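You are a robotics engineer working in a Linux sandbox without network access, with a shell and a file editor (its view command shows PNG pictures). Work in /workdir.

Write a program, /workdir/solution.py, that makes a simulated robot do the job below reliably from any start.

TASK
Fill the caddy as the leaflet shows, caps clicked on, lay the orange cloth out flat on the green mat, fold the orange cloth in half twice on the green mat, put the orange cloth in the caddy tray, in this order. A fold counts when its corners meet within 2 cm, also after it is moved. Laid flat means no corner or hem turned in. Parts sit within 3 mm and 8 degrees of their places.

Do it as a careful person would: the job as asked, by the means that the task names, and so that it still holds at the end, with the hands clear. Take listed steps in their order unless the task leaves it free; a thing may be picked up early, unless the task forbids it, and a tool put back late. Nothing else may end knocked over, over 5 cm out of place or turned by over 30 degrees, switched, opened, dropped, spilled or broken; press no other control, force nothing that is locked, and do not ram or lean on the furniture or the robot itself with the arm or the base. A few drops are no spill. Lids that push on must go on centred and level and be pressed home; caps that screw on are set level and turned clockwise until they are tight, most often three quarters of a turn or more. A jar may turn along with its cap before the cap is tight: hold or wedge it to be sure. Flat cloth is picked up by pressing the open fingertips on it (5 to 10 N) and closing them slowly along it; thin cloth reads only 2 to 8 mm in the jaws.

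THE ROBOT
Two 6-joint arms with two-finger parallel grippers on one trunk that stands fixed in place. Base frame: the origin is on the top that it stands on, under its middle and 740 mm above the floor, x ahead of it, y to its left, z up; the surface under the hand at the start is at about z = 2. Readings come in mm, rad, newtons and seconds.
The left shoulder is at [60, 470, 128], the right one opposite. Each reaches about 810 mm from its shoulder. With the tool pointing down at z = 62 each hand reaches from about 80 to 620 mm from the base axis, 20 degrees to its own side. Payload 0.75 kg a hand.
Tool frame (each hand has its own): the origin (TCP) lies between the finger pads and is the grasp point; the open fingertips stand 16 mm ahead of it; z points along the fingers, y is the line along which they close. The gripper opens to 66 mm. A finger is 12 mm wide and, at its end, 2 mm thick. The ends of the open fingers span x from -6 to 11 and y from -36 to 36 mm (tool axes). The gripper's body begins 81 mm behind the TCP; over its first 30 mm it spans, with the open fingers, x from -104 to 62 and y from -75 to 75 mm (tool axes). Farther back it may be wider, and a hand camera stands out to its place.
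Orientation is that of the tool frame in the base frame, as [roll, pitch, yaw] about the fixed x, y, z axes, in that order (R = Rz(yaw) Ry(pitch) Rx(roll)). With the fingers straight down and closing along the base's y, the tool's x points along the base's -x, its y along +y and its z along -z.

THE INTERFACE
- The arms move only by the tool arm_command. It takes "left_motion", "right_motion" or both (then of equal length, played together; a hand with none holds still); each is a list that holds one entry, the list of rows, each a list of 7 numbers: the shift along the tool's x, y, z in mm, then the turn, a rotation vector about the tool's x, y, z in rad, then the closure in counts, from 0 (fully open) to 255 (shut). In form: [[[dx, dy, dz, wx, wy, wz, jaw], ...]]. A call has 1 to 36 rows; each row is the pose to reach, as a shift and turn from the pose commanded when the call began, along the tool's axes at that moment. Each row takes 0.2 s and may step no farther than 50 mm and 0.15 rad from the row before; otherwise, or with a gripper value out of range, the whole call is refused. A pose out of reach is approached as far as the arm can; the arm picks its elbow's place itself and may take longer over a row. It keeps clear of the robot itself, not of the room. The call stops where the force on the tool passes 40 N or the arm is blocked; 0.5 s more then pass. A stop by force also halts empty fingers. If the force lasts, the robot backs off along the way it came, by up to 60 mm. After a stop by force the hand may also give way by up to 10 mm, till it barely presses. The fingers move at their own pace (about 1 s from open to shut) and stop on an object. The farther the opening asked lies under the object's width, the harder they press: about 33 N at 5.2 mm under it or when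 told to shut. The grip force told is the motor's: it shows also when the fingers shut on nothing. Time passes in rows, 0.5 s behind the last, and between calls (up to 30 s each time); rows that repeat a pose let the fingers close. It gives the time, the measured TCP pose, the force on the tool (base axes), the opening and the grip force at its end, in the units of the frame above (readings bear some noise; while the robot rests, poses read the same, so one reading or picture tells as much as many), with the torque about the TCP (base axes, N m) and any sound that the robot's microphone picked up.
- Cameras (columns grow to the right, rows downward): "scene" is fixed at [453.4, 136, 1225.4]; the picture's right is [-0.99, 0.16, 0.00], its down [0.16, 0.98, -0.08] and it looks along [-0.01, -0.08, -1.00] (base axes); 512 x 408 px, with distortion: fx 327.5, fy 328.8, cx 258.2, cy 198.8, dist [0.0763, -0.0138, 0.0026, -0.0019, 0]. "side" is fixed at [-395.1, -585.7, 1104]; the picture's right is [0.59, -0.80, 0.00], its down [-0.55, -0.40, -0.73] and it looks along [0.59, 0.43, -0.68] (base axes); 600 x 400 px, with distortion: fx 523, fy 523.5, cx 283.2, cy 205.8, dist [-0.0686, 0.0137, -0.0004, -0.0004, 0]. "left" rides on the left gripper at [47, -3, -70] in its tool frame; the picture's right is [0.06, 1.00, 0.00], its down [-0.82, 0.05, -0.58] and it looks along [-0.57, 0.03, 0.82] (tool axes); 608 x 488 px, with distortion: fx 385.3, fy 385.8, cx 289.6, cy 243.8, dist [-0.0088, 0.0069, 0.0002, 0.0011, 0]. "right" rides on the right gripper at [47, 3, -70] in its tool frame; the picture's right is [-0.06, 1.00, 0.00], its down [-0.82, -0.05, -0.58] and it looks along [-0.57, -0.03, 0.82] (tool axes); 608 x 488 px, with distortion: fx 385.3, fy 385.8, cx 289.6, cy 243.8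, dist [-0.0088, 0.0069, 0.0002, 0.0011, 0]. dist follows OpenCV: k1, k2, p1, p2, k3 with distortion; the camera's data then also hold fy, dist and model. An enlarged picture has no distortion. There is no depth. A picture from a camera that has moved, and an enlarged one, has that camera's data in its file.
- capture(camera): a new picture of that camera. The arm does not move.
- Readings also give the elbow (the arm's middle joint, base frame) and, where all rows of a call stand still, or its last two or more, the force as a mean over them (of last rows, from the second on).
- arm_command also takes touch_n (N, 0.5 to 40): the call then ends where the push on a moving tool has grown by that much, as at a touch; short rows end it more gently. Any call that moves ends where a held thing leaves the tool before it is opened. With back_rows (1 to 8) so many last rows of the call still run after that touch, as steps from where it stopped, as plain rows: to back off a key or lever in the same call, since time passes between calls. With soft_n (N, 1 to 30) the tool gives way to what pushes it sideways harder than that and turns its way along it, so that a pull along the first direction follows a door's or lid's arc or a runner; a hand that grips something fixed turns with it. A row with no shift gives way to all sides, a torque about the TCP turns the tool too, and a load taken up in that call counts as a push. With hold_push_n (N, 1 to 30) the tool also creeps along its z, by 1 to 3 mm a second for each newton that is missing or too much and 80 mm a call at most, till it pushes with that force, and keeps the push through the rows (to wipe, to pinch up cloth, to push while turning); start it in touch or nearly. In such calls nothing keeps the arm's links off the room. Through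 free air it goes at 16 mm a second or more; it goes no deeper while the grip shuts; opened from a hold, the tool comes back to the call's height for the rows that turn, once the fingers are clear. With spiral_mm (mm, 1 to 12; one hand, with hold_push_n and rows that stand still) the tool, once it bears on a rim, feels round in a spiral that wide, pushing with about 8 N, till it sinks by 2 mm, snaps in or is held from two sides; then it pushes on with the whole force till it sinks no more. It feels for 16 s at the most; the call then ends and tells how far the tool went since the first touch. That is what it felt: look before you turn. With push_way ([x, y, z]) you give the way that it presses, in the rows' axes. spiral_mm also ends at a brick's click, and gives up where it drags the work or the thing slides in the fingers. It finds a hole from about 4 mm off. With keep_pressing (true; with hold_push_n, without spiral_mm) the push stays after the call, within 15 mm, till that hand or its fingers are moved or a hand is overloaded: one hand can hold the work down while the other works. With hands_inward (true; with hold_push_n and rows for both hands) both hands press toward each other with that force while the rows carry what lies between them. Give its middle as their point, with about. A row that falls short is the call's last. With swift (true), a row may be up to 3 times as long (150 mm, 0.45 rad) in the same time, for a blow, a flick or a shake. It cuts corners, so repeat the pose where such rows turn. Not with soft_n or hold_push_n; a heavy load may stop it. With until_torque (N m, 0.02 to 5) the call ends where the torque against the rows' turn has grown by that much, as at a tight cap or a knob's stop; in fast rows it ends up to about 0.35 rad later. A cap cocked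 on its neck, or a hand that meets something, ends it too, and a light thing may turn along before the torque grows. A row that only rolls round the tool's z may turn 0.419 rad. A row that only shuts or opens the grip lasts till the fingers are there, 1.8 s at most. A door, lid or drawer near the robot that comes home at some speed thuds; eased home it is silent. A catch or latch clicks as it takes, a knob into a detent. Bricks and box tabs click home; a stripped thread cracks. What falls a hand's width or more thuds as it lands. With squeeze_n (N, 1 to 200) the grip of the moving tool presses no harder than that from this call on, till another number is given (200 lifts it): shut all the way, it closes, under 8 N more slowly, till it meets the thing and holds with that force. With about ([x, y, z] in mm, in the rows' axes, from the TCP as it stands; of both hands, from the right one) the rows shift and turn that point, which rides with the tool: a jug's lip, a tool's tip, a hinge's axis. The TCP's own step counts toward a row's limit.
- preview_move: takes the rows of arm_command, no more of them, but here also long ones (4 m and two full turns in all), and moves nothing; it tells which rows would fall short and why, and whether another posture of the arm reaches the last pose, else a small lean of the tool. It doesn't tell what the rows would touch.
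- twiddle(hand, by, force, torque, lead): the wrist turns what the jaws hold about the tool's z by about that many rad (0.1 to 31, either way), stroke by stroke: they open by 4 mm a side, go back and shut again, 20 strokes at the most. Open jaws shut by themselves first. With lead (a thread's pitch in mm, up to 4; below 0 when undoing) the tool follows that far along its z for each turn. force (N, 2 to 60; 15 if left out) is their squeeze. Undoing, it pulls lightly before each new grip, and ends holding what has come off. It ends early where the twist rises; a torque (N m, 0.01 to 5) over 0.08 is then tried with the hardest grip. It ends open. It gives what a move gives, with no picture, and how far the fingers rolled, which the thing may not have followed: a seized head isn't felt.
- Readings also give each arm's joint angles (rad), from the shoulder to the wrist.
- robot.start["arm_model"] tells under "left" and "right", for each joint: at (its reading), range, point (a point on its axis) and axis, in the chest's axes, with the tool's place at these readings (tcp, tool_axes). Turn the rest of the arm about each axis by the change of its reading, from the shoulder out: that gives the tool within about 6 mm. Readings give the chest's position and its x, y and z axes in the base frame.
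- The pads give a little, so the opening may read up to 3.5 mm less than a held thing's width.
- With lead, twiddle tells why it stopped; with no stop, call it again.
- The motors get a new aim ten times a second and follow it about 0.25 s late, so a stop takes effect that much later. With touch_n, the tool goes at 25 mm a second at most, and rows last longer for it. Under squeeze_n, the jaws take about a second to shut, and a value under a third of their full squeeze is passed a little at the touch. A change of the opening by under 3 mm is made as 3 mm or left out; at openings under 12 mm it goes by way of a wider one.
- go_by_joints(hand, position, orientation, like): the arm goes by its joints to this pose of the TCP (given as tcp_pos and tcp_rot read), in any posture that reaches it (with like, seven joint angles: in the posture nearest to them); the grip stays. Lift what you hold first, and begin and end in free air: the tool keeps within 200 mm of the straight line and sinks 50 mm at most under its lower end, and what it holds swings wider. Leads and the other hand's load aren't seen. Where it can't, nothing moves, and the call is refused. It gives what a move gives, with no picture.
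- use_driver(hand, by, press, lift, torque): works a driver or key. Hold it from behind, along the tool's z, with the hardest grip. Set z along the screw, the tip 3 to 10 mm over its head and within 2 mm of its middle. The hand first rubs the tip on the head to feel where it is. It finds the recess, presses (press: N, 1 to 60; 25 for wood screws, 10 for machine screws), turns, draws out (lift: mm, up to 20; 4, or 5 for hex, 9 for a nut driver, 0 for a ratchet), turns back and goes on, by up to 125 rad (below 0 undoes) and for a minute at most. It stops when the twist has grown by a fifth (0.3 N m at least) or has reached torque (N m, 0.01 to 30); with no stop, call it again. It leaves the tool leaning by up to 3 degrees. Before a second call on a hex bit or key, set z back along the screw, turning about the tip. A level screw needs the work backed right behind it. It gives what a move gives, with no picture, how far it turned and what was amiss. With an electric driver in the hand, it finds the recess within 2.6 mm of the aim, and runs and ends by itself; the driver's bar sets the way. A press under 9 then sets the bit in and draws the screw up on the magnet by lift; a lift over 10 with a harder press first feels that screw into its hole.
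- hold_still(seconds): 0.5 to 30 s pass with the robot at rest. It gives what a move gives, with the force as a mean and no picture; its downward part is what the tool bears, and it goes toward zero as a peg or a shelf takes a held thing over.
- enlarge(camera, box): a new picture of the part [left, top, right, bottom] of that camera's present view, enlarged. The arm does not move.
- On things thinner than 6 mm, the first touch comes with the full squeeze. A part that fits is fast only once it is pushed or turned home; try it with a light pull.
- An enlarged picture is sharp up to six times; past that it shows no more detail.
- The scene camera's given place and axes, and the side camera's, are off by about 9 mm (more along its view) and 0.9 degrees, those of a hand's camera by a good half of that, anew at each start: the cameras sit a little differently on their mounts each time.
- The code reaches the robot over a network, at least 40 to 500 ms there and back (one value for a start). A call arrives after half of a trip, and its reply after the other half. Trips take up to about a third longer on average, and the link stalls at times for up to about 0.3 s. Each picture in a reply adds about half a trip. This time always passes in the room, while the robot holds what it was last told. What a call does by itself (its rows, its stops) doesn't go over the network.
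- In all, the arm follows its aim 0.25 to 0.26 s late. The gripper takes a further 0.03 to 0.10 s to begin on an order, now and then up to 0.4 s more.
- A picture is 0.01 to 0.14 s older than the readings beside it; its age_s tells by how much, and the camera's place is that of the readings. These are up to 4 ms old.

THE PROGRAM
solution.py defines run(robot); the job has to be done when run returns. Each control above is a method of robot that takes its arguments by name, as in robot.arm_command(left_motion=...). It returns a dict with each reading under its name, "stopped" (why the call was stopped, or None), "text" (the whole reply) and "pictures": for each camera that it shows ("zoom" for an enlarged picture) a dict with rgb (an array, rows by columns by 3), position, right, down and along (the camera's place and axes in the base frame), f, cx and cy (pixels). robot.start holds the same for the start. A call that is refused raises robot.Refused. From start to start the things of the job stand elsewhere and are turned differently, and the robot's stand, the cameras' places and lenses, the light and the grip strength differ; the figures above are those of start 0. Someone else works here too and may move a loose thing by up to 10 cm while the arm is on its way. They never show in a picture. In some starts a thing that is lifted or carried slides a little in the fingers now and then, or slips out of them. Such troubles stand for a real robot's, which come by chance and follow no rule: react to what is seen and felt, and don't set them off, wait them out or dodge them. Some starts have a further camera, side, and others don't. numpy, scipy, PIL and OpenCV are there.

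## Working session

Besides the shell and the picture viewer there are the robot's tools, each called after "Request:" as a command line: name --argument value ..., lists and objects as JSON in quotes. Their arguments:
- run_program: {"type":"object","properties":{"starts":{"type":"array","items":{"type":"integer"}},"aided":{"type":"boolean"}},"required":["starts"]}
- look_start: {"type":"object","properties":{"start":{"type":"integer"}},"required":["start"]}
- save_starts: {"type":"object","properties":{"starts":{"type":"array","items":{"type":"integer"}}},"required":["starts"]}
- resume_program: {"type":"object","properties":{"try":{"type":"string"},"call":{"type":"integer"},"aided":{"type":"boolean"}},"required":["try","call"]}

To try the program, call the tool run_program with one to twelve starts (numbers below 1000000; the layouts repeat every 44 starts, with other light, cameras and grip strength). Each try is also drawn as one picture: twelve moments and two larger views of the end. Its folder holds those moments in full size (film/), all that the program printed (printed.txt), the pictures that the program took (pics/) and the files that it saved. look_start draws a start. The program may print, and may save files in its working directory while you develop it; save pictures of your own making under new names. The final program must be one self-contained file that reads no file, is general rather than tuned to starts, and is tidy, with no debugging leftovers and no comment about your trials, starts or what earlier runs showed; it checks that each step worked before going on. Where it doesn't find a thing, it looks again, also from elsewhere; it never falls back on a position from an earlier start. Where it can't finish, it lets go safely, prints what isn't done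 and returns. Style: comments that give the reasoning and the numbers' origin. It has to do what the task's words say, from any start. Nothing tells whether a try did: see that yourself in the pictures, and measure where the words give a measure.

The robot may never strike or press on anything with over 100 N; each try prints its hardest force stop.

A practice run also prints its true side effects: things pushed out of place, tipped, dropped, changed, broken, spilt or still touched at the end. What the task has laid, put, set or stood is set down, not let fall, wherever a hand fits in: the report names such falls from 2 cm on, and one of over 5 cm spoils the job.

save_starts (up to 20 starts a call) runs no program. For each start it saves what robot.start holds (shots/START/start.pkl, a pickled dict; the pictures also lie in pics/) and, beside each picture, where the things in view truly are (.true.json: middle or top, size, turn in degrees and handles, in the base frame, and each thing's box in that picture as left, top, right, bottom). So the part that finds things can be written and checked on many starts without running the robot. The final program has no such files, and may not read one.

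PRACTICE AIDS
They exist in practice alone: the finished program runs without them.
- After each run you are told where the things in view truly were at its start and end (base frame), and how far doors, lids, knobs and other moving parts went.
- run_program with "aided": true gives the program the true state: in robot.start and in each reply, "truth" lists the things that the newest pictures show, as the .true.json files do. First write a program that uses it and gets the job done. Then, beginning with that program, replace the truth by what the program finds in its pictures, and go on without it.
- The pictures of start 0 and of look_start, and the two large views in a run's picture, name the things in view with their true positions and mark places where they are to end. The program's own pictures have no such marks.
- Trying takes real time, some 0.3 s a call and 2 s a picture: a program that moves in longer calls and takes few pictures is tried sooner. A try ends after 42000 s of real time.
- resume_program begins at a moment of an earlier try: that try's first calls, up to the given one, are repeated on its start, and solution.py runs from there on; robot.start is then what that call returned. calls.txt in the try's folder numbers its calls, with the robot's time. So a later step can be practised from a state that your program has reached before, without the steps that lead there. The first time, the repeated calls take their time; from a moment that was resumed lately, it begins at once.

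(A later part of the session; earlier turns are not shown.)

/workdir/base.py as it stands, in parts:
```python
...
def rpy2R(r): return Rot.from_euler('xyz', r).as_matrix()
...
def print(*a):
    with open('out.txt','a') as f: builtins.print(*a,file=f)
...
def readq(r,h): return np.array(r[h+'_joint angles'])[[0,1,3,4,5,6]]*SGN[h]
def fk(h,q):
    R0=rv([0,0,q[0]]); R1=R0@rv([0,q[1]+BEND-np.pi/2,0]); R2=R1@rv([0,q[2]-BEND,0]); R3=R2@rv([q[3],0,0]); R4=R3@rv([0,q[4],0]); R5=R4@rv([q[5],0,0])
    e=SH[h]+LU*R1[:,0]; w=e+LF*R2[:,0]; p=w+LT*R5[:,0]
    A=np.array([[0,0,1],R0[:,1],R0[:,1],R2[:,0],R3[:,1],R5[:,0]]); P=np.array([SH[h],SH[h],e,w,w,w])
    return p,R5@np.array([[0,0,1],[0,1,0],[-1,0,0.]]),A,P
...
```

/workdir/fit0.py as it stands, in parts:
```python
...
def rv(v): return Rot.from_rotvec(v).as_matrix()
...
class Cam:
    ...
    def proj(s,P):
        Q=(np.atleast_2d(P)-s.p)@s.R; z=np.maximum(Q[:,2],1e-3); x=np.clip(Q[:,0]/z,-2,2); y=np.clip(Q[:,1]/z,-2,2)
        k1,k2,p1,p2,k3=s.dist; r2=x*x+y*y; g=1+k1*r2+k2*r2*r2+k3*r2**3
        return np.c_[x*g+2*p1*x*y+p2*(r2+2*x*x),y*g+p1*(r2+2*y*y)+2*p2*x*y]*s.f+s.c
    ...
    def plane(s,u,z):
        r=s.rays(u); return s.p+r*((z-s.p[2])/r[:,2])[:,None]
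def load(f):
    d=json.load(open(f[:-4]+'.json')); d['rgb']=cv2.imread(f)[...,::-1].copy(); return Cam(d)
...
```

View /workdir/v/f.png

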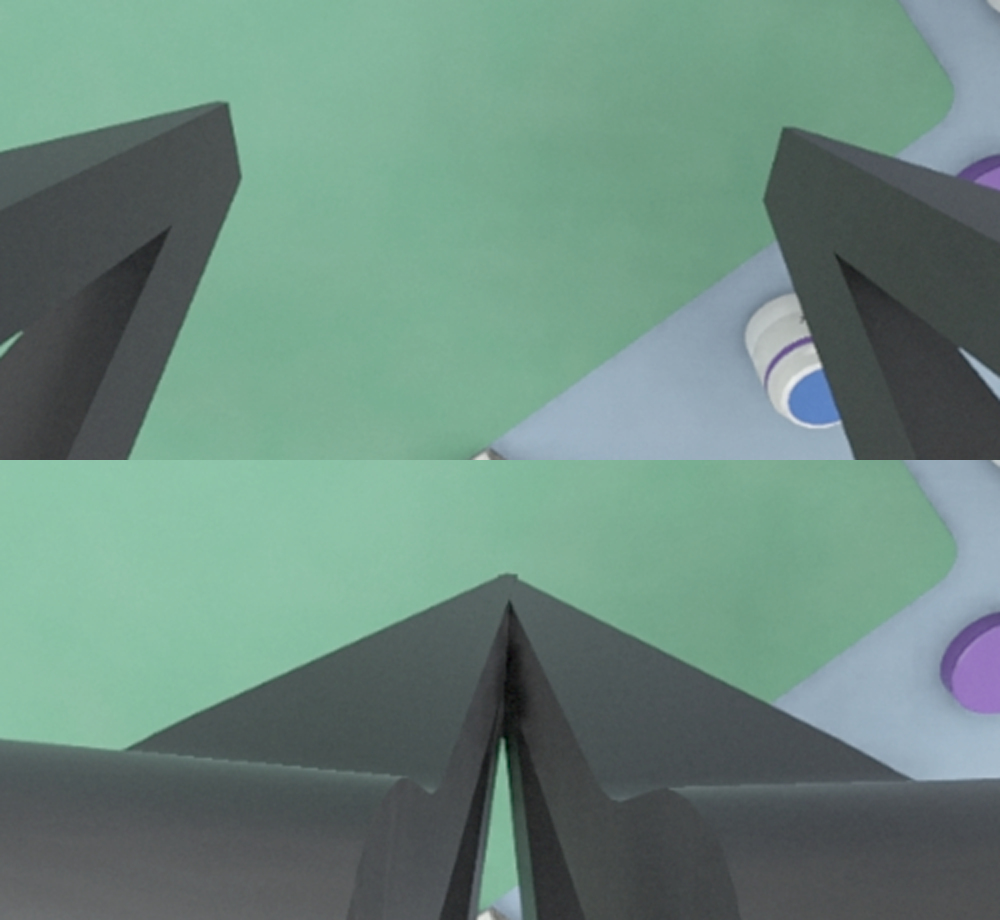

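```bash
cd /workdir && python3 - <<'E'
from base import *
from builtins import print
np.set_printoptions(suppress=True,linewidth=200,precision=3)
for s in (0,7,10):
    st,log=pickle.load(open(f'runs/007_start{s}/log.pkl','rb')); X=[];Y=[]
    for a,b in zip(log,log[1:]):
        if b['kind']=='cap' and b['cam']=='left':
            c=b['pics']['left'];R=rpy2R(a['left_tcp_rot']); p=np.array(a['left_tcp_pos'])
            X.append(np.r_[R.T@(c['position']-p),R.T@c['along'],R.T@c['right']])
            pf,Rf=fk('left',readq(a,'left'))[:2]
            Y.append(np.r_[Rf.T@(c['position']-pf),Rf.T@c['along'],Rf.T@c['right']])
    print(np.mean(X,0),np.std(X,0)); print(np.mean(Y,0),np.std(Y,0))
E
```

```text
[ 46.871  -2.438 -70.029  -0.574   0.034   0.818   0.059   0.998  -0.   ] [0.641 0.364 0.59  0.002 0.002 0.001 0.002 0.    0.002]
[ 46.816  -2.45  -69.885  -0.575   0.035   0.817   0.06    0.998  -0.   ] [0.739 0.476 0.614 0.002 0.002 0.001 0.002 0.    0.002]
[ 47.203  -2.41  -70.03   -0.573   0.034   0.819   0.061   0.998   0.   ] [0.501 0.377 0.464 0.001 0.003 0.001 0.002 0.    0.002]
[ 47.043  -2.435 -69.869  -0.574   0.035   0.818   0.061   0.998   0.001] [0.5   0.461 0.582 0.001 0.003 0.001 0.002 0.    0.002]
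[ 47.592  -2.842 -70.141  -0.574   0.033   0.818   0.057   0.998   0.   ] [0.26  0.419 0.383 0.002 0.002 0.001 0.002 0.    0.002]
[ 47.557  -2.856 -70.     -0.575   0.033   0.817   0.058   0.998   0.   ] [0.366 0.369 0.481 0.001 0.002 0.001 0.002 0.    0.002]
```

```bash
cd /workdir && cat > tips.py <<'E'
from fit0 import *
import os
np.set_printoptions(suppress=True,linewidth=200,precision=2)
X=[]
for s in sorted(map(int,os.listdir('shots'))):
  for h,sg in (('left',-1),('right',1)):
    c=load(f'shots/{s}/pics/000_{h}.png'); Rz=rv([0,0,sg*.06]); c.p=Rz@[47,0,-70]; c.R=Rz@np.array([[0,1,0],[-.819,0,-.5736],[-.5736,0,.819]]).T
    g=cv2.GaussianBlur(c.rgb.astype(np.float32),(0,0),.8).max(2); o=[]
    for side in (-1,1):
        u=c.proj([[-5,33*side,16]])[0].round().astype(int); w=g[u[1]-40:u[1]+45,u[0]-45:u[0]+45]
        lo,hi=np.percentile(w,3),np.percentile(w,50)
        m=(w<lo+.45*(hi-lo)).astype(np.uint8); n,l=cv2.connectedComponents(m); k=np.bincount(l[-12:][l[-12:]>0].ravel(),minlength=2).argmax()
        yy,xx=np.nonzero(l==k); i=np.argmax(-side*xx-yy); p=np.array([xx[i]+u[0]-45,yy[i]+u[1]-40]); o+=[*c.plane([p],16)[0,:2],lo,hi]
    X.append(o)
X=np.array(X); print(np.median(X,0)); print(np.percentile(X,[5,25,75,95],axis=0)); d=X[:,5]-X[:,1]; print(np.percentile(d,[5,25,50,75,95])); print(np.percentile(X[:,4]-X[:,0],[5,25,50,75,95]))
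E
python3 tips.py
```

```text
[  5.8  -33.19  32.36 100.48   6.03  33.42  35.33  97.18]
[[-16.24 -38.22  21.12  39.13 -10.92  20.76  22.65  46.33]
 [  1.65 -35.84  27.31  75.75   3.93  31.44  30.91  74.53]
 [  6.28 -30.97  37.13 127.19   6.61  35.65  41.44 126.77]
 [  6.72 -27.2   44.61 150.56   6.91  38.37  49.22 151.41]]
[55.81 63.18 66.56 69.22 73.57]
[-15.17  -0.45   0.21   0.76  20.29]
```

```bash
cd /workdir && sed -i 's/\[\[-5,33\*side,16\]\]/[[6,33*side,16]]/; s/np.percentile(w,50)/np.percentile(w,60)/' tips.py && python3 tips.py
```

```text
[  8.19 -31.77  34.73 134.62   6.05  32.5   36.53 131.26]
[[  1.91 -38.95  27.71 102.1   -2.79  22.43  28.61  82.14]
 [  5.61 -34.91  31.67 120.31   3.3   25.73  33.46 110.87]
 [ 10.78 -30.01  37.5  147.06  10.06  35.63  41.81 146.58]
 [ 13.77 -24.74  45.2  175.65  13.57  39.99  49.08 164.92]]
[50.63 60.38 64.64 67.96 72.38]
[-9.19 -1.28 -0.07  0.25  0.77]
```

```bash
mkdir -p /workdir/src && cd /workdir && cat > src/a_core.py <<'E'
import copy

import cv2
import numpy as np
from scipy.ndimage import map_coordinates
from scipy.optimize import least_squares
from scipy.spatial.transform import Rotation

# ---------------------------------------------------------------------------
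# Geometry.  Lengths are mm and angles rad; a pose is (position, axes as columns).
# ---------------------------------------------------------------------------

X, Y, Z = np.eye(3)


class Trouble(Exception):
    """A step could not be done, and trying on would not help."""


def turn(vector):
    return cv2.Rodrigues(np.asarray(vector, float))[0]


def turn_of(axes):
    return Rotation.from_matrix(axes).as_rotvec()


def unit(vector):
    vector = np.asarray(vector, float)
    return vector / (np.linalg.norm(vector, axis=-1, keepdims=True) + 1e-12)


def length(vector):
    return np.linalg.norm(vector, axis=-1)


def wrap(angle):
    return (angle + np.pi) % (2 * np.pi) - np.pi


def level(angle):
    """The level unit vector with this bearing."""
    return np.array([np.cos(angle), np.sin(angle), 0.0])


def bearing(vector):
    return np.arctan2(vector[1], vector[0])


def at_height(point, z):
    return np.array([point[0], point[1], z], float)


def tool_axes(heading, lean=0.0, spin=0.0):
    """Fingers down, then leant to point along the heading, then rolled about themselves."""
    return turn(Z * heading) @ turn(-Y * lean) @ np.diag([-1.0, 1.0, -1.0]) @ turn(Z * spin)


def between(first, last, share):
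    return (first[0] + share * (last[0] - first[0]),
            first[1] @ turn(share * turn_of(first[1].T @ last[1])))


class Camera:
    """A picture with the lens and the pose that it was taken with."""

    def __init__(self, picture):
        self.rgb = picture.get("rgb")
        self.position = np.array(picture["position"], float)
        u, _, vt = np.linalg.svd(np.array([picture[k] for k in ("right", "down", "along")], float).T)
        self.axes = u @ vt
        self.focus = np.array([picture["f"], picture.get("fy", picture["f"])], float)
        self.middle = np.array([picture["cx"], picture["cy"]], float)
        self.dist = np.array(picture.get("dist", [0] * 5), float)

    def placed(self, position, axes):
        other = copy.copy(self)
        other.position, other.axes = position, axes
        return other

    def nudged(self, change):
        return self.placed(self.position + change[:3], turn(change[3:6]) @ self.axes)

    def depth(self, points):
        return (np.asarray(points) - self.position) @ self.axes[:, 2]

    def project(self, points):
        local = (np.asarray(points, float) - self.position) @ self.axes
        # The lens model holds only near the picture, so what lies far outside is pinned there.
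        x, y = (np.clip(local[..., k] / np.maximum(local[..., 2], 1e-3), -1.5, 1.5) for k in (0, 1))
        k1, k2, p1, p2, k3 = self.dist
        r2 = x * x + y * y
        gain = 1 + r2 * (k1 + r2 * (k2 + r2 * k3))
        bent = np.stack([x * gain + 2 * p1 * x * y + p2 * (r2 + 2 * x * x),
                         y * gain + p1 * (r2 + 2 * y * y) + 2 * p2 * x * y], -1)
        return bent * self.focus + self.middle

    def sees(self, points, margin=3):
        pixels = self.project(points)
        size = np.array(self.rgb.shape[1::-1])
        return (self.depth(points) > 20) & np.all((pixels >= margin) & (pixels <= size - 1 - margin), -1)

    def rays(self, pixels):
        matrix = np.array([[self.focus[0], 0, self.middle[0]], [0, self.focus[1], self.middle[1]], [0, 0, 1]])
        pixels = np.asarray(pixels, float)
        flat = cv2.undistortPoints(pixels.reshape(-1, 1, 2), matrix, self.dist).reshape(-1, 2)
        return (np.c_[flat, np.ones(len(flat))] @ self.axes.T).reshape(pixels.shape[:-1] + (3,))

    def on_plane(self, pixels, z):
        rays = self.rays(pixels)
        return self.position + rays * ((z - self.position[2]) / rays[..., 2])[..., None]


def sample(image, pixels, order=1):
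    return map_coordinates(image, [pixels[..., 1], pixels[..., 0]], order=order, mode="nearest")


# ---------------------------------------------------------------------------
# One arm: its kinematics, and how the truth and the command differ from its readings.
# ---------------------------------------------------------------------------

# Shoulder to elbow, elbow to wrist, wrist to TCP, the upper arm's kink and the joints' ranges,
# all from robot.start["arm_model"].  Joints: waist, shoulder, elbow, roll, pitch, roll.
UPPER_ARM, FOREARM, WRIST, KINK = 305.9, 300.0, 199.7, 0.1956
LOWEST = np.array([-3.0, -1.78, 0.20, -3.0, -1.78, -3.0])
HIGHEST = np.array([3.0, 1.19, 3.05, 3.0, 2.15, 3.0])
FLANGE = np.array([[0, 0, 1], [0, 1, 0], [-1, 0, 0.0]])
# A soft joint stops short of its command: by its give times the arm's weight on it (rad per
# kg m) and by its friction (rad).  Both are first guesses; Arm.learn() refines them.
GIVE = np.array([0, -0.018, -0.027, -0.3, 0, 0])
FRICTION = np.array([0.005, 0.010, 0.0105, 0.0035, 0.006, 0.007])
# How far each error of an arm is to be expected from zero.  The task's text gives "some
# millimetres and 2 to 6 degrees" at the tool, and 5 mm and half a degree for a hand's camera.
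ERROR_SPREAD = np.r_[[0.03] * 6,            # the joints' zeros
                     0.05, 0.05, 0.1, 0.1,  # bending under weight, shoulder to wrist pitch
                     [4.0] * 3, 0.01, 0.01,  # the foot's place and tilt
                     [3.5] * 3, [0.006] * 3]  # the camera on its mount


class Arm:
    def __init__(self, name, start):
        self.name = name
        self.shoulder = np.array(start["arm_model"][name]["point"][1], float) + [0, 0, start["chest position"][2]]
        self.errors = np.zeros(len(ERROR_SPREAD))
        # The left arm is the right one's mirror image, so three of its joints count backwards.
        self.signs = np.array([-1, 1, 1, -1, 1, -1]) if name == "left" else np.ones(6)
        self.jaw = 0
        self.read(start)
        self.way = np.zeros(6)
        self.lead = np.array([-FRICTION, 0 * FRICTION, FRICTION])
        self.goal = self.q
        self.aim = self.forward(self.q + GIVE * self.weight(self.q))
        self.aim_known = False
        lens = Camera(start["pictures"][name])
        position, axes = self.reading
        self.lens = lens
        self.mount = (axes.T @ (lens.position - position), axes.T @ lens.axes)

    def read(self, reply):
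        self.reading = (np.array(reply[self.name + "_tcp_pos"], float),
                        Rotation.from_euler("xyz", reply[self.name + "_tcp_rot"]).as_matrix())
        self.q = np.array(reply[self.name + "_joint angles"])[[0, 1, 3, 4, 5, 6]] * self.signs
        self.width = reply[self.name + "_width"]
        self.force = np.array(reply[self.name + "_wrist_force"], float)

    def links(self, q):
        """The tool's pose, and each joint's axis and a point on it."""
        waist = turn(Z * q[0])
        upper = waist @ turn(Y * (q[1] + KINK - np.pi / 2))
        fore = upper @ turn(Y * (q[2] - KINK))
        rolled = fore @ turn(X * q[3])
        hand = rolled @ turn(Y * q[4]) @ turn(X * q[5])
        elbow = self.shoulder + UPPER_ARM * upper[:, 0]
        wrist = elbow + FOREARM * fore[:, 0]
        return ((wrist + WRIST * hand[:, 0], hand @ FLANGE),
                np.array([Z, waist[:, 1], waist[:, 1], fore[:, 0], rolled[:, 1], hand[:, 0]]),
                np.array([self.shoulder, self.shoulder, elbow, wrist, wrist, wrist]))

    def forward(self, q):
        return self.links(q)[0]

    def inverse(self, pose, near=None):
        """The joints for a pose, with the wrist the way nearest to `near`; None out of reach."""
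        position, axes = pose
        wrist = position - WRIST * axes[:, 2] - self.shoulder
        cosine = (wrist @ wrist - UPPER_ARM ** 2 - FOREARM ** 2) / (2 * UPPER_ARM * FOREARM)
        if abs(cosine) > 1:
            return None
        bend = np.arccos(cosine)
        rise = (np.arctan2(wrist[2], np.hypot(wrist[0], wrist[1]))
                + np.arctan2(FOREARM * np.sin(bend), UPPER_ARM + FOREARM * np.cos(bend)))
        m = (turn(Z * bearing(wrist)) @ turn(Y * (bend - rise))).T @ axes @ FLANGE.T
        first, last = np.arctan2(m[1, 0], -m[2, 0]), np.arctan2(m[0, 1], m[0, 2])
        pitch = np.arccos(np.clip(m[0, 0], -1, 1))
        ways = np.array([[first, pitch, last], [wrap(first + np.pi), -pitch, wrap(last + np.pi)]])
        apart = np.abs(ways[:, 0]) if near is None else length(ways - near[3:])
        return np.r_[bearing(wrist), np.pi / 2 - rise - KINK, bend + KINK, ways[np.argmin(apart)]]

    def weight(self, q):
        """The arm's weight as a moment about each joint (kg m), from rough masses of its links."""
        (position, axes), joint_axes, points = self.links(q)
        centres = np.array([(points[1] + points[2]) / 2, (points[2] + points[3]) / 2, points[3],
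                            position - 90 * axes[:, 2]])
        masses = np.array([1.0, 0.9, 0.3, 0.8]) * (np.array([2, 3, 5, 6]) > np.arange(6)[:, None])
        arms = masses @ centres - masses.sum(1)[:, None] * points
        return (arms[:, 0] * joint_axes[:, 1] - arms[:, 1] * joint_axes[:, 0]) / 1000

    def joint_errors(self, q, errors):
        return errors[:6] + np.r_[0, errors[6:10], 0] * self.weight(q)

    def truly(self, q, errors=None):
        """Where the tool truly is when the joints read q."""
        errors = self.errors if errors is None else errors
        position, axes = self.forward(q + self.joint_errors(q, errors))
        tilt = turn([errors[13], errors[14], 0])
        return self.shoulder + errors[10:13] + tilt @ (position - self.shoulder), tilt @ axes

    def joints_for(self, pose, near=None):
        """What the joints have to read for the tool to be truly at this pose; None out of reach."""
        tilt = turn([self.errors[13], self.errors[14], 0]).T
        true_q = self.inverse((self.shoulder + tilt @ (pose[0] - self.shoulder - self.errors[10:13]),
                               tilt @ pose[1]), near)
        if true_q is None:
            return None
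        q = true_q - self.joint_errors(true_q - self.errors[:6], self.errors)
        return q if np.all((q > LOWEST) & (q < HIGHEST)) else None

    def true_mount(self, errors=None):
        errors = self.errors if errors is None else errors
        return self.mount[0] + errors[15:18], turn(errors[18:21]) @ self.mount[1]

    def eye(self, pose, errors=None):
        """The hand camera's pose when the tool is at this one."""
        offset, axes = self.true_mount(errors)
        return pose[0] + pose[1] @ offset, pose[1] @ axes

    @property
    def pose(self):
        return self.truly(self.q)

    def heading(self, point):
        return bearing(np.asarray(point)[:2] - self.shoulder[:2])

    def command_for(self, q):
        """The pose to command so that the joints go on to q, given the way that each goes."""
        change = q - self.goal
        self.way = np.where(np.abs(change) > 3e-4, np.sign(change), self.way)
        self.goal = np.where(np.abs(change) > 3e-4, q, self.goal)
        self.aim_q = q + GIVE * self.weight(q) + self.lead[self.way.astype(int) + 1, np.arange(6)]
        return self.forward(self.aim_q)

    def learn(self, start_q):
        """After a free move: what is left to the goal corrects the command or the joints' leads."""
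        short = self.goal - self.q
        if np.abs(short).max() > 0.08:
            return
        if self.aim_known:
            moved = np.abs(self.q - start_q) > 0.001
            self.lead[self.way.astype(int) + 1, np.arange(6)] += 0.7 * short * moved
        else:
            self.aim = self.forward(self.aim_q - short)
            self.aim_known = True
E
cat > src/b_sight.py <<'E'


# ---------------------------------------------------------------------------
# Seeing: colours, the mat and the caddy as landmarks, and the arms' calibration on them.
# ---------------------------------------------------------------------------

# Sizes as measured in pictures.  The caddy's own x runs from its tray to its row of wells.
MAT_HALF, MAT_TOP = np.array([175.0, 210.0]), 2.0
CADDY_HALF, CADDY_TOP, CADDY_FLOOR = np.array([131.0, 100.0]), 24.0, 4.0
TRAY_MIDDLE, TRAY_HALF = np.array([-31.0, 0.0, CADDY_FLOOR]), 96.0
WELLS = {1: (96.0, 68.0, 15.6), 2: (96.0, 14.0, 19.6), 3: (96.0, -34.0, 7.6), 4: (96.0, -72.0, 9.6)}
# The corner of each open fingertip that is nearest to the camera, in the tool's axes.
TIP_CORNERS = np.array([[6.0, -33.0, 16.0], [6.0, 33.0, 16.0]])
BRIGHTER, LESS_GREEN, LESS_SLATE = range(3)


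def hsv(rgb):
    """Hue in degrees, saturation from 0 to 1 and value from 0 to 255, with the grain smoothed."""
    planes = cv2.cvtColor(cv2.GaussianBlur(rgb.astype(np.float32), (0, 0), 0.7), cv2.COLOR_RGB2HSV)
    return planes[..., 0], planes[..., 1], planes[..., 2]


def orange(rgb):
    hue, saturation, value = hsv(rgb)
    return (hue > 14) & (hue < 42) & (saturation > 0.45) & (value > 22)


def green(rgb):
    hue, saturation, value = hsv(rgb)
    return (hue > 105) & (hue < 168) & (saturation > 0.24) & (value > 45)


def grown(mask, pixels):
    return cv2.dilate(mask.astype(np.uint8), np.ones((2 * pixels + 1,) * 2, np.uint8)) > 0


def robot_mask(rgb):
    """The robot's fingers and links: near black, and reaching in from the picture's border."""
    smooth = cv2.GaussianBlur(rgb.astype(np.float32), (0, 0), 1.0)
    dark = (smooth.max(2) < 62) & (np.abs(smooth[..., 2] - smooth[..., 0]) < 12)
    labels = cv2.connectedComponents(cv2.morphologyEx(dark.astype(np.uint8), cv2.MORPH_OPEN, np.ones((7, 7))))[1]
    border = np.r_[labels[0], labels[-1], labels[:, 0], labels[:, -1]]
    return np.isin(labels, border[border > 0])


def straight_edge(first, last, outward, cue):
    """Rows of point, direction, outward normal and cue, one for every 6 mm of an edge."""
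    first, last = np.array(first, float), np.array(last, float)
    count = int(length(last - first) / 6)
    points = first + (last - first) * ((np.arange(count) + 0.5) / count)[:, None]
    return np.c_[points, np.tile(np.r_[unit(last - first), outward, cue], (count, 1))]


def round_edge(centre, radius, cue):
    outward = np.array([level(angle) for angle in np.linspace(0, 2 * np.pi, 28, endpoint=False)])
    return np.c_[centre + radius * outward, np.cross(Z, outward), outward, np.full(len(outward), cue)]


def sides(centre, half, inset):
    """A rectangle's sides, less its rounded corners, as (first, last, outward)."""
    for out, along in ((X, Y), (-X, Y), (Y, X), (-Y, X)):
        middle = centre + out * (np.abs(out[:2]) @ half)
        reach = along * (along[:2] @ half - inset)
        yield middle - reach, middle + reach, out


class Landmark:
    """A thing of known shape that lies on the table at place = (x, y, turn)."""

    def __init__(self, place):
        self.place = np.array(place, float)

    @property
    def axes(self):
        return turn(Z * self.place[2])

    def world(self, points, place=None):
        place = self.place if place is None else place
        return np.asarray(points, float) @ turn(Z * place[2]).T + at_height(place, 0)

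    def own(self, points):
        return (np.asarray(points, float) - at_height(self.place, 0)) @ self.axes

    @staticmethod
    def outline(eye, half, top, cue):
        """Seen from outside, a side's outline is its foot; from inside, its top."""
        edges = []
        for first, last, out in sides(np.zeros(3), half, 12):
            rise = Z * top * ((eye - first) @ out < 0)
            edges.append(straight_edge(first + rise, last + rise, out, cue))
        return edges


class Mat(Landmark):
    def edges(self, eye):
        return np.vstack(self.outline(self.own(eye), MAT_HALF, MAT_TOP, LESS_GREEN))


class Caddy(Landmark):
    def __init__(self, place):
        super().__init__(place)
        self.empty = set(WELLS)

    def well(self, number):
        return self.world(at_height(WELLS[number], CADDY_TOP))

    def edges(self, eye):
        eye = self.own(eye)
        edges = self.outline(eye, CADDY_HALF, CADDY_TOP, LESS_SLATE)
        edges += [round_edge(at_height(WELLS[n], CADDY_TOP), WELLS[n][2], BRIGHTER) for n in sorted(self.empty)]
        # A rim of the tray shows only against its own wall, which lies in shade.
        edges += [straight_edge(first, last, out, BRIGHTER)
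                  for first, last, out in sides(at_height(TRAY_MIDDLE, CADDY_TOP), np.full(2, TRAY_HALF), 6)
                  if (eye - first) @ out < -17]
        return np.vstack(edges)


def cue_images(rgb):
    """One image for each kind of edge, each rising outward across such an edge by about 0.3."""
    r, g, b = np.moveaxis(cv2.GaussianBlur(rgb.astype(np.float32), (0, 0), 1.0), 2, 0)
    return np.array([(r + g + b) / 330, (b - g) / 60, (2 * g - r - b) / 60])


def world_edges(landmarks, eye):
    """All landmarks' edge rows in the base frame, and for each its landmark and its own point."""
    own = [mark.edges(eye) for mark in landmarks]
    rows = [np.c_[mark.world(e[:, :3]), e[:, 3:6] @ mark.axes.T, e[:, 6:9] @ mark.axes.T, e[:, 9]]
            for mark, e in zip(landmarks, own)]
    return np.vstack(rows), np.repeat(range(len(own)), [len(e) for e in own]), np.vstack(own)[:, :3]


def edge_normals(camera, rows):
    pixels = camera.project(rows[:, :3])
    along = unit(camera.project(rows[:, :3] + 0.5 * rows[:, 3:6]) - pixels)
    normals = along[:, ::-1] * [-1, 1]
    outward = camera.project(rows[:, :3] + 0.5 * rows[:, 6:9]) - pixels
    return pixels, normals * np.sign((outward * normals).sum(1))[:, None]


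def find_edges(camera, cues, hidden, rows, reach):
    """For each edge row the steepest rise of its cue within `reach` pixels across it."""
    pixels, normals = edge_normals(camera, rows)
    steps = np.arange(-reach - 1, reach + 1.01, 0.5)
    spots = pixels[:, None] + steps[:, None] * normals[:, None]
    profiles = np.choose(rows[:, 9:10].astype(int), [sample(cue, spots) for cue in cues])
    covered = sample(hidden.astype(np.uint8), spots, 0)[:, 1:-1] > 0
    rises, steps = (profiles[:, 2:] - profiles[:, :-2]) * ~covered, steps[1:-1]
    best = np.argmax(np.sqrt(np.maximum(rises, 0)) * (1 - 0.5 * (steps / reach) ** 2), 1).clip(1, len(steps) - 2)
    before, peak, after = (rises[np.arange(len(best)), best + k] for k in (-1, 0, 1))
    shift = steps[best] + 0.5 * np.clip(0.5 * (before - after) / np.minimum(before - 2 * peak + after, -1e-6), -1, 1)
    shown = camera.sees(rows[:, :3]) & ~covered[:, len(steps) // 2]
    return shown, shown & (peak > 0.015) & (np.abs(shift) < reach - 0.5), pixels + shift[:, None] * normals, normals


def best_turn(camera, cues, hidden, rows, span):
    """The turn of the camera, up to `span` about each axis, that lays the edges best on the picture."""
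    slopes = np.array([[cv2.GaussianBlur(cv2.Sobel(cue, cv2.CV_32F, *d) * ~hidden, (0, 0), 2.5)
                        for d in ((1, 0), (0, 1))] for cue in cues])
    rows = rows[camera.sees(rows[:, :3], -60)]
    normals = edge_normals(camera, rows)[1]
    pans = np.arange(-span, span + 1e-6, 0.009)
    turns = np.array([(a, b, c) for a in pans for b in pans for c in np.arange(-span, span + 1e-6, 0.025)])
    turns[:, 2] -= turns[:, 2].mean()
    turned = np.einsum("tij,pi->tpj", Rotation.from_rotvec(turns).as_matrix(),
                       (rows[:, :3] - camera.position) @ camera.axes)
    pixels = camera.placed(np.zeros(3), np.eye(3)).project(turned).round().astype(int)
    inside = np.all((pixels >= 0) & (pixels < hidden.shape[::-1]), -1)
    column, row = np.moveaxis(pixels * inside[..., None], -1, 0)
    cue = rows[:, 9].astype(int)
    rise = slopes[cue, 0, row, column] * normals[:, 0] + slopes[cue, 1, row, column] * normals[:, 1]
    return camera.axes @ turns[np.argmax((rise.clip(-0.15, 0.15) * inside).sum(1))]


class Sighting:
    """A picture laid on the landmarks' edges: the camera's pose so found and the matches made."""

    def __init__(self, camera, landmarks, span, slack=6.0):
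        cues = cue_images(camera.rgb)
        hidden = grown(robot_mask(camera.rgb) | orange(camera.rgb), 5)
        rows, owners, own_points = world_edges(landmarks, camera.position)
        change = np.zeros(6)
        if span > 0.015 and camera.sees(rows[:, :3], -60).any():
            change[3:] = best_turn(camera, cues, hidden, rows, span)
        for reach in (12, 9, 6, 4, 3) if span > 0.005 else (6, 4, 3):
            shown, found, pixels, normals = find_edges(camera.nudged(change), cues, hidden, rows, reach)

            def misses(c):
                return ((camera.nudged(c).project(rows[found, :3]) - pixels[found]) * normals[found]).sum(1)

            # The weak pull toward the expected pose settles what few edges leave open.
            change = least_squares(lambda c: np.r_[misses(c), c[:3] / slack, c[3:] / (span + 0.01)], change,
                                   loss="soft_l1", f_scale=reach / 6, x_scale=[1] * 3 + [0.005] * 3).x
        near = np.abs(misses(change)) < 1.0
        found[found] = near
        self.camera, self.change = camera.nudged(change), change
        self.owners, self.points = owners[found], own_points[found]
        self.pixels, self.normals = pixels[found], normals[found]
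        self.good = found.sum() >= 50 and found.sum() >= 0.55 * shown.sum()
        self.share = found.sum() / max(1, shown.sum())


def find_tips(arm, pictures):
    """The open fingertips' corners in the picture: the brightest of several views hides the room."""
    image = np.max([cv2.GaussianBlur(p.astype(np.float32), (0, 0), 0.8).max(2) for p in pictures], 0)
    tips = []
    for corner, expected in zip(TIP_CORNERS, arm.lens.placed(*arm.mount).project(TIP_CORNERS)):
        left, top = expected.round().astype(int) - 60
        window = image[top:top + 120, left:left + 120]
        dark, bright = np.percentile(window, [3, 70])
        labels = cv2.connectedComponents((window < dark + 0.4 * (bright - dark)).astype(np.uint8))[1]
        finger = np.bincount(labels[-10:].ravel(), minlength=2)[1:].argmax() + 1
        rows, columns = np.nonzero(labels == finger)
        if len(rows) == 0:
            return None
        best = np.argmax(-np.sign(corner[1]) * columns - rows)
        tips.append([columns[best] + left, rows[best] + top])
    tips = np.array(tips, float)
    # The tips are 66 mm apart, so they cannot seem a fifth nearer or farther than that.
    apart = np.diff(arm.lens.placed(*arm.mount).on_plane(tips, TIP_CORNERS[0, 2]), axis=0)[0]
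    return tips if abs(apart[0]) < 2 and abs(apart[1] - 66) < 12 else None


def calibrate(arm, landmarks, sightings, tips, place_spread):
    """Fits the arm's errors and the landmarks' places to all that its camera has seen."""
    count = len(ERROR_SPREAD)
    spread = np.r_[ERROR_SPREAD, np.ravel(place_spread)]
    expected = np.r_[np.zeros(count), np.ravel([mark.place for mark in landmarks])]

    def misses(scaled):
        values = expected + scaled * spread
        errors, places = values[:count], values[count:].reshape(-1, 3)
        out = [scaled]
        for q, seen in sightings:
            points = np.zeros_like(seen.points)
            for k, mark in enumerate(landmarks):
                points[seen.owners == k] = mark.world(seen.points[seen.owners == k], places[k])
            camera = seen.camera.placed(*arm.eye(arm.truly(q, errors), errors))
            # A picture's edges err together, so it counts as a dozen measures of 0.7 pixels.
            out.append(((camera.project(points) - seen.pixels) * seen.normals).sum(1)
                       / (0.7 * np.sqrt(len(points) / 12)))
        if tips is not None:
            out.append((arm.lens.placed(*arm.true_mount(errors)).project(TIP_CORNERS) - tips).ravel() / 1.5)
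        return np.concatenate(out)

    first = np.r_[arm.errors / ERROR_SPREAD, np.zeros(len(spread) - count)]
    values = expected + spread * least_squares(misses, first, loss="soft_l1", f_scale=2.0, max_nfev=8,
                                               diff_step=None, ftol=1e-4).x
    arm.errors = values[:count]
    for mark, place in zip(landmarks, values[count:].reshape(-1, 3)):
        mark.place = place
E
cat > t1.py <<'E'
import pickle,glob,sys,time,json
exec(open('src/a_core.py').read()+open('src/b_sight.py').read())
np.set_printoptions(suppress=True,linewidth=200,precision=2)
def pic(f):
    d=json.load(open(f[:-4]+'.json')); d['rgb']=cv2.imread(f)[...,::-1].copy(); return d
for s in (0,7,10,21,34,47):
  st,log=pickle.load(open(f'runs/007_start{s}/log.pkl','rb')); full=pickle.load(open(f'shots/{s}/start.pkl','rb'))
  my=[t for t in st['truth'] if t['name']=='green mat'][0]['top'][1]
  for h in ('left','right'):
   for mode in ('cam','tcp'):
    arm=Arm(h,full); marks=[Mat([374,my,0]),Caddy([337,my+320,0])]
    files=sorted(glob.glob(f'runs/007_start{s}/pics/*_{h}.png'))[1:]
    caps=[(a,b) for a,b in zip(log,log[1:]) if b['kind']=='cap' and b['cam']==h]
    N=16 if h=='left' else 10; S=[]; P=[pic(f) for f in files[:N]]; tips=find_tips(arm,[p['rgb'] for p in P[:3]]); E=[];t0=time.time()
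    for k,(p,(a,b)) in enumerate(zip(P,caps)):
        c=Camera(p); arm.read(a); q=arm.q
        if mode=='cam':
            R=c.axes@arm.mount[1].T; q=arm.inverse((c.position-R@arm.mount[0],R),q)
        seen=Sighting(c.placed(*arm.eye(arm.truly(q))),marks,0.13 if not S else 0.04 if len(S)<3 else 0.012,15 if len(S)<2 else 4)
        tip=arm.truly(q)[0]; d=seen.change[:3]+np.cross(seen.change[3:],tip-seen.camera.position)
        E.append([length(d),length(seen.change[3:])*57.3,seen.share,len(seen.points)])
        if seen.good:
            S.append((q,seen)); calibrate(arm,marks,S,tips if len(sys.argv)>1 else None,[[.1,.1,1e-4]]*2)
    E=np.array(E); T=arm.lens.placed(*arm.true_mount()).on_plane(tips,16) if tips is not None else None
    print(s,h,mode,len(S),'pred mm',E[:6,0],np.median(E[6:,:2],0),'share',E[:,2].min().round(2),'tips',None if T is None else T[:,:2].ravel(),f'{time.time()-t0:.0f}s',flush=True)
E
python3 t1.py
```

```text
0 left cam 16 pred mm [4.02 5.91 0.97 0.75 1.06 1.56] [0.8 0.2] share 0.87 tips [  6.73 -33.42   7.32  33.5 ] 7s
0 left tcp 16 pred mm [3.74 6.72 1.19 2.63 3.49 3.68] [1.43 0.48] share 0.87 tips [  9.92 -32.3   10.51  31.69] 7s
0 right cam 10 pred mm [14.63  3.12  1.08  0.44  0.96  1.96] [1.47 0.18] share 0.87 tips None 4s
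0 right tcp 10 pred mm [13.49  2.83  0.47  1.05  2.71  3.69] [2.6  0.49] share 0.87 tips None 4s
7 left cam 16 pred mm [4.38 4.07 0.75 1.93 0.64 1.42] [0.71 0.14] share 0.84 tips None 7s
7 left tcp 16 pred mm [4.73 5.38 1.78 2.06 3.85 3.01] [1.38 0.25] share 0.84 tips None 8s
7 right cam 10 pred mm [5.15 2.25 1.21 0.65 0.46 1.35] [0.84 0.12] share 0.92 tips [  9.69 -33.25  10.19  33.53] 4s
7 right tcp 10 pred mm [6.22 2.28 1.92 1.26 1.82 3.35] [3.19 0.32] share 0.92 tips [  5.91 -34.57   6.14  32.54] 4s
10 left cam 16 pred mm [12.13  4.52  2.05  1.25  1.93  1.72] [0.53 0.16] share 0.83 tips [  8.88 -33.3    8.48  34.16] 8s
10 left tcp 16 pred mm [12.81  4.09  2.23  3.54  2.23  1.92] [1.48 0.46] share 0.83 tips [  7.7  -33.44   7.34  33.36] 8s
10 right cam 10 pred mm [3.42 2.4  1.48 1.32 0.32 1.14] [0.68 0.14] share 0.86 tips [  6.44 -35.05   6.97  31.88] 4s
10 right tcp 10 pred mm [3.49 3.89 1.88 2.05 2.15 2.6 ] [2.36 0.32] share 0.86 tips [  9.44 -30.47   9.83  32.01] 4s
21 left cam 16 pred mm [7.7  2.66 0.59 1.23 0.75 1.45] [0.48 0.07] share 0.86 tips [  8.44 -32.83   8.14  34.06] 7s
21 left tcp 16 pred mm [8.08 3.16 1.04 2.7  3.82 4.97] [1.92 0.41] share 0.85 tips [  9.66 -32.92   9.41  32.31] 8s
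21 right cam 10 pred mm [16.17  5.06  1.44  1.15  1.09  1.08] [0.9  0.22] share 0.87 tips [  7.61 -33.43   8.1   33.79] 3s
21 right tcp 10 pred mm [17.7   6.76  1.37  1.75  1.14  5.56] [2.68 0.5 ] share 0.87 tips [ 10.83 -36.33  11.26  27.19] 5s
34 left cam 16 pred mm [4.39 4.41 1.94 1.6  0.92 1.37] [0.48 0.1 ] share 0.87 tips [  8.66 -33.27   8.65  32.72] 7s
34 left tcp 16 pred mm [3.75 3.76 2.79 5.45 2.61 3.91] [1.65 0.62] share 0.88 tips [  8.75 -32.68   8.72  32.42] 8s
34 right cam 10 pred mm [9.07 4.38 0.62 1.03 0.35 1.75] [1.08 0.21] share 0.87 tips None 4s
34 right tcp 10 pred mm [8.22 2.93 0.95 1.49 1.02 5.42] [3.83 0.32] share 0.92 tips None 5s
47 left cam 16 pred mm [6.89 4.02 1.13 1.59 1.25 2.16] [0.43 0.17] share 0.86 tips [  7.71 -34.6    6.58  33.41] 8s
47 left tcp 16 pred mm [7.37 4.04 0.8  7.36 2.65 5.81] [2.37 0.37] share 0.86 tips [  9.66 -32.67   8.66  32.26] 8s
47 right cam 10 pred mm [17.2   5.    1.1   0.92  0.55  1.43] [0.79 0.12] share 0.92 tips [  6.97 -32.39   6.69  36.08] 4s
47 right tcp 10 pred mm [19.73  8.37  1.23  0.45  1.85  5.42] [3.06 0.55] share 0.92 tips [ 10.87 -36.46  10.41  26.12] 5s
```

```bash
cd /workdir && cat > t2.py <<'E'
import pickle,glob,sys,time,json
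exec(open('src/a_core.py').read()+open('src/b_sight.py').read())
np.set_printoptions(suppress=True,linewidth=200,precision=1)
for s in (0,):
  st,log=pickle.load(open(f'runs/007_start{s}/log.pkl','rb')); full=pickle.load(open(f'shots/{s}/start.pkl','rb'))
  for h in ('left','right'):
    arm=Arm(h,full); pq=arm.q
    caps=[(a,b) for a,b in zip(log,log[1:]) if b['kind']=='cap' and b['cam']==h]
    for a,b in caps:
        c=Camera(b['pics'][h]); arm.read(a); q=arm.q; R=c.axes@arm.mount[1].T; qc=arm.inverse((c.position-R@arm.mount[0],R),q); qt=arm.inverse(arm.reading,q)
        print(h,(qc-q)*1e3,(qt-q)*1e3,(q-pq)*1e2,a['time_s']); pq=q
E
python3 t2.py
```

```text
left [ 1.6 -1.2  1.6 -1.2 -2.1  2.4] [-1.  -2.7  1.9  1.3 -1.4 -4.1] [-92.5 -69.9  86.4 -35.5 -64.6 -21.1] 6.6
left [ 1.6 -0.1 -1.1  3.   2.7 -2.4] [ 1.  -0.3 -0.3 -1.   0.1 -0.1] [ -66.5    2.9  -18.8   50.7   24.6 -108.2] 8.1
left [ 2.4 -0.1  0.9 -2.1  0.2  0.5] [ 0.7  0.8  0.  -0.4 -0.   0.2] [14.9 -0.3  2.4 -6.5 -7.   3.5] 9.3
left [ 4.6  5.3 -7.4 -5.6  4.8  7. ] [-0.2 -0.1 -0.4  1.7 -1.7 -2.2] [ 21.1  32.8 -29.8 -15.2  18.2  40.8] 10.6
left [ 0.5  1.1 -3.1  6.3  0.8 -5.5] [-0.8 -0.8 -0.7  2.   0.9 -2.7] [-35.3  11.9 -13.3  25.7   1.2 -57.9] 11.9
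left [ 1.1  3.5 -5.5 -0.8  5.2 -1.3] [ 0.4  0.7  0.2  1.9 -0.7 -2.1] [ 21.3  23.7 -30.2 -19.1  29.7  28.1] 13.5
left [ 2.2 -1.   3.2  0.7 -3.6  1.1] [ 1.9 -1.1  1.4 -0.8 -1.7  0.9] [  0.    1.    2.6  -0.5 -13.1  32.9] 15.0
left [ 1.1 -1.3  3.  -1.8 -3.9  4.1] [ 0.1 -0.9  0.7 -0.9 -2.5  0.2] [ 17.7 -20.4  43.   -7.5 -39.3  44. ] 16.5
left [-0.7  1.4 -5.   1.   3.5 -2.5] [-1.3  0.4 -1.1  2.3 -0.1 -2.8] [ -17.3   22.7  -45.1    8.2   39.8 -120.6] 19.1
left [-0.9 -0.7  7.4 -1.2 -7.5 -1.2] [-0.5 -1.3  1.7  0.6 -2.5  0.6] [  0.    0.2  14.7   0.  -10.5 -20.4] 20.4
left [ 0.6  0.9 -2.9  0.5  2.  -3.6] [ 0.3  0.9 -2.   1.5  2.7 -2.4] [-15.2   0.7 -23.1   0.4  21.5 -68.9] 22.2
left [ 0.1  3.4 -2.5 -2.1 -2.6 -1.8] [ 0.2  1.5 -1.8  1.   0.5 -0.8] [ 11.7  12.    1.8  -0.7 -12.   -5.4] 23.5
left [2.7 0.5 0.9 1.  0.6 6.2] [ 1.5  1.1  0.4 -1.1  2.1  1.1] [ 11.2 -16.   16.7  -6.3 -13.5 314.6] 29.0
left [ 3.9  2.2  0.3  0.4 -1.9  9.2] [ 0.7  1.5 -0.5 -0.6 -0.4 -0.7] [ 6.1  2.6  0.6  4.  -0.3  9.1] 30.1
left [ 1.9  1.2 -1.8  0.7 -0.9  3.4] [-0.4  0.9 -2.3 -0.5  0.6 -0.5] [-4.2  0.2 -2.6  0.2  8.2 15.7] 31.4
left [ 1.8  3.6 -8.4  2.   3.4  0.5] [ 0.5  1.1 -1.2 -0.1 -0.2 -0.7] [ -0.5  29.6 -63.4   2.4  48.7 -27.4] 33.0
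left [ 0.  -0.1  2.2  3.8 -2.1 -3.1] [ 0.4  1.   0.  -0.6 -1.3 -0.3] [ -25.3  -56.9  111.2   12.4  -89.2 -187.1] 36.3
left [ 1.   1.2 -0.4  4.1 -6.8 -1. ] [-0.4  1.3 -1.1 -0.4 -0.6 -0.8] [  6.8  10.8  -1.9  10.  -27.9  -1.4] 38.1
left [ 0.6 -4.5  8.8  1.6 -4.8  0.7] [-0.  -1.1  3.3  1.3 -3.2 -0.1] [ -24.8   72.7 -137.1  -22.4  110.8   38.6] 43.2
left [ 0.9 -3.3  5.9  2.  -3.4 -0.4] [ 0.1 -0.2  1.8  0.3 -2.6 -2.2] [0.  0.  0.  0.  0.  0.5] 44.9
left [ 0.9 -3.6  6.   1.9 -3.4 -0.4] [ 0.1 -0.5  1.8  0.3 -2.4 -2.2] [ 0.   0.1 -0.1  0.   0.   0. ] 46.5
left [ 0.8 -3.2  5.4  1.9 -3.2 -0.4] [-0.  -0.   1.   0.3 -2.  -2.3] [0. 0. 0. 0. 0. 0.] 48.0
left [ 0.7 -2.9  4.7  1.8 -3.1 -0.5] [-0.1  0.3  0.7  0.3 -2.1 -2.4] [0. 0. 0. 0. 0. 0.] 49.5
right [ 1.9  2.9 -7.5 -2.3  3.2  3.9] [-1.   0.   0.1  1.1 -0.7 -0.2] [  -8.9   14.5    1.6   10.4  -60.1 -125.5] 55.4
right [ 3.2  1.1 -1.7 -3.   2.2  4.9] [-1.   0.4  1.1  1.7 -0.6 -0.7] [  0.1 -18.5  31.4  15.9 -13.8 -42.3] 56.9
right [ 2.6  1.1 -4.3 -2.6  1.8  6.5] [-0.  -0.3  0.9  1.1 -3.8  1. ] [ 5.6 -1.4  0.7  2.1 12.3 12.4] 58.2
right [ 4.   2.8 -6.9 -1.5  4.5  2.3] [ 0.9  0.4  0.2  0.7  0.2 -0.2] [-15.2  11.7 -30.9  -5.4  26.1 -17.4] 59.8
right [ 3.3 -0.2 -0.9  0.1 -2.5  4.2] [-0.2  1.3 -2.2  1.2  1.2  0.5] [ -8.3   6.1   0.4   8.9 -13.8 -17.3] 61.1
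right [  1.6   6.1 -12.1  -8.8   6.    6.9] [-0.  -0.7  3.6  1.1 -3.5 -1.4] [ 37.3   6.2 -21.  -22.5  -3.8 107.5] 63.1
right [ 2.5  0.6 -4.3 -3.2  5.   2.1] [ 1.4 -1.7  1.5 -1.2 -2.1  0.9] [ 10.3  -5.7  29.3 -28.8   1.9  24.8] 64.6
right [ 1.6  0.6 -2.3 -4.1  3.5  1.5] [ 0.9 -0.2  2.6 -2.  -1.6  2.4] [ 13.6 -11.4  32.3 -23.2 -30.9  31.6] 65.9
right [-0.4  3.6 -7.2  2.1  5.1  1.8] [-0.9 -0.2  2.1 -2.5 -2.   2.7] [  1.3   8.1 -37.7  20.1  25.9   4. ] 67.4
right [ 1.5  2.5 -4.5 -1.1  3.8  1.2] [ 0.4  0.8 -1.5  0.3  0.6 -0.1] [-17.5  -6.7  12.1   1.    2.4 -14.3] 68.9
```

```bash
cd /workdir && cat > t2.py <<'E'
import pickle,glob,sys,time,json,os
exec(open('src/a_core.py').read()+open('src/b_sight.py').read())
np.set_printoptions(suppress=True,linewidth=200,precision=4)
for h in ('left','right'):
    M=[]
    for s in os.listdir('shots'):
        a=Arm(h,pickle.load(open(f'shots/{s}/start.pkl','rb'))); M.append(np.r_[a.mount[0],a.mount[1][:,2],a.mount[1][:,0]])
    print(np.mean(M,0),'\n',np.std(M,0))
ims=[]
for s,h in ((0,'right'),(7,'left'),(34,'right'),(0,'left')):
    a=Arm(h,pickle.load(open(f'shots/{s}/start.pkl','rb')))
    P=[cv2.imread(f) for f in sorted(glob.glob(f'runs/007_start{s}/pics/*_{h}.png'))[1:4]]
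    im=np.max(P,0)
    for u in a.lens.placed(*a.mount).project(TIP_CORNERS): cv2.circle(im,tuple(u.astype(int).tolist()),2,(0,0,255),-1)
    ims.append(im[80:240,60:520])
    if s==0 and h=='left': print(a.lens.placed(*a.mount).on_plane(np.array([[227,102],[241,177],[783,127],[764,200]])/2+[40,100],16))
cv2.imwrite('v/f.png',np.vstack([np.hstack(ims[:2]),np.hstack(ims[2:])]))
E
python3 t2.py
```

```text
[ 47.1637  -2.7704 -70.1704  -0.5738   0.0343   0.8183   0.0594   0.9982  -0.0002] 
 [0.4825 0.4489 0.135  0.0008 0.0012 0.0006 0.0011 0.0001 0.0011]
[ 47.5586   2.9008 -69.8682  -0.5739  -0.0343   0.8182  -0.0598   0.9982  -0.0001] 
 [0.9255 0.9669 0.1913 0.0008 0.0011 0.0006 0.001  0.0001 0.001 ]
[[ 10.7458 -32.5498  16.    ]
 [  1.0111 -32.1991  16.    ]
 [ 11.5183  33.1519  16.    ]
 [  1.6793  33.4167  16.    ]]
```

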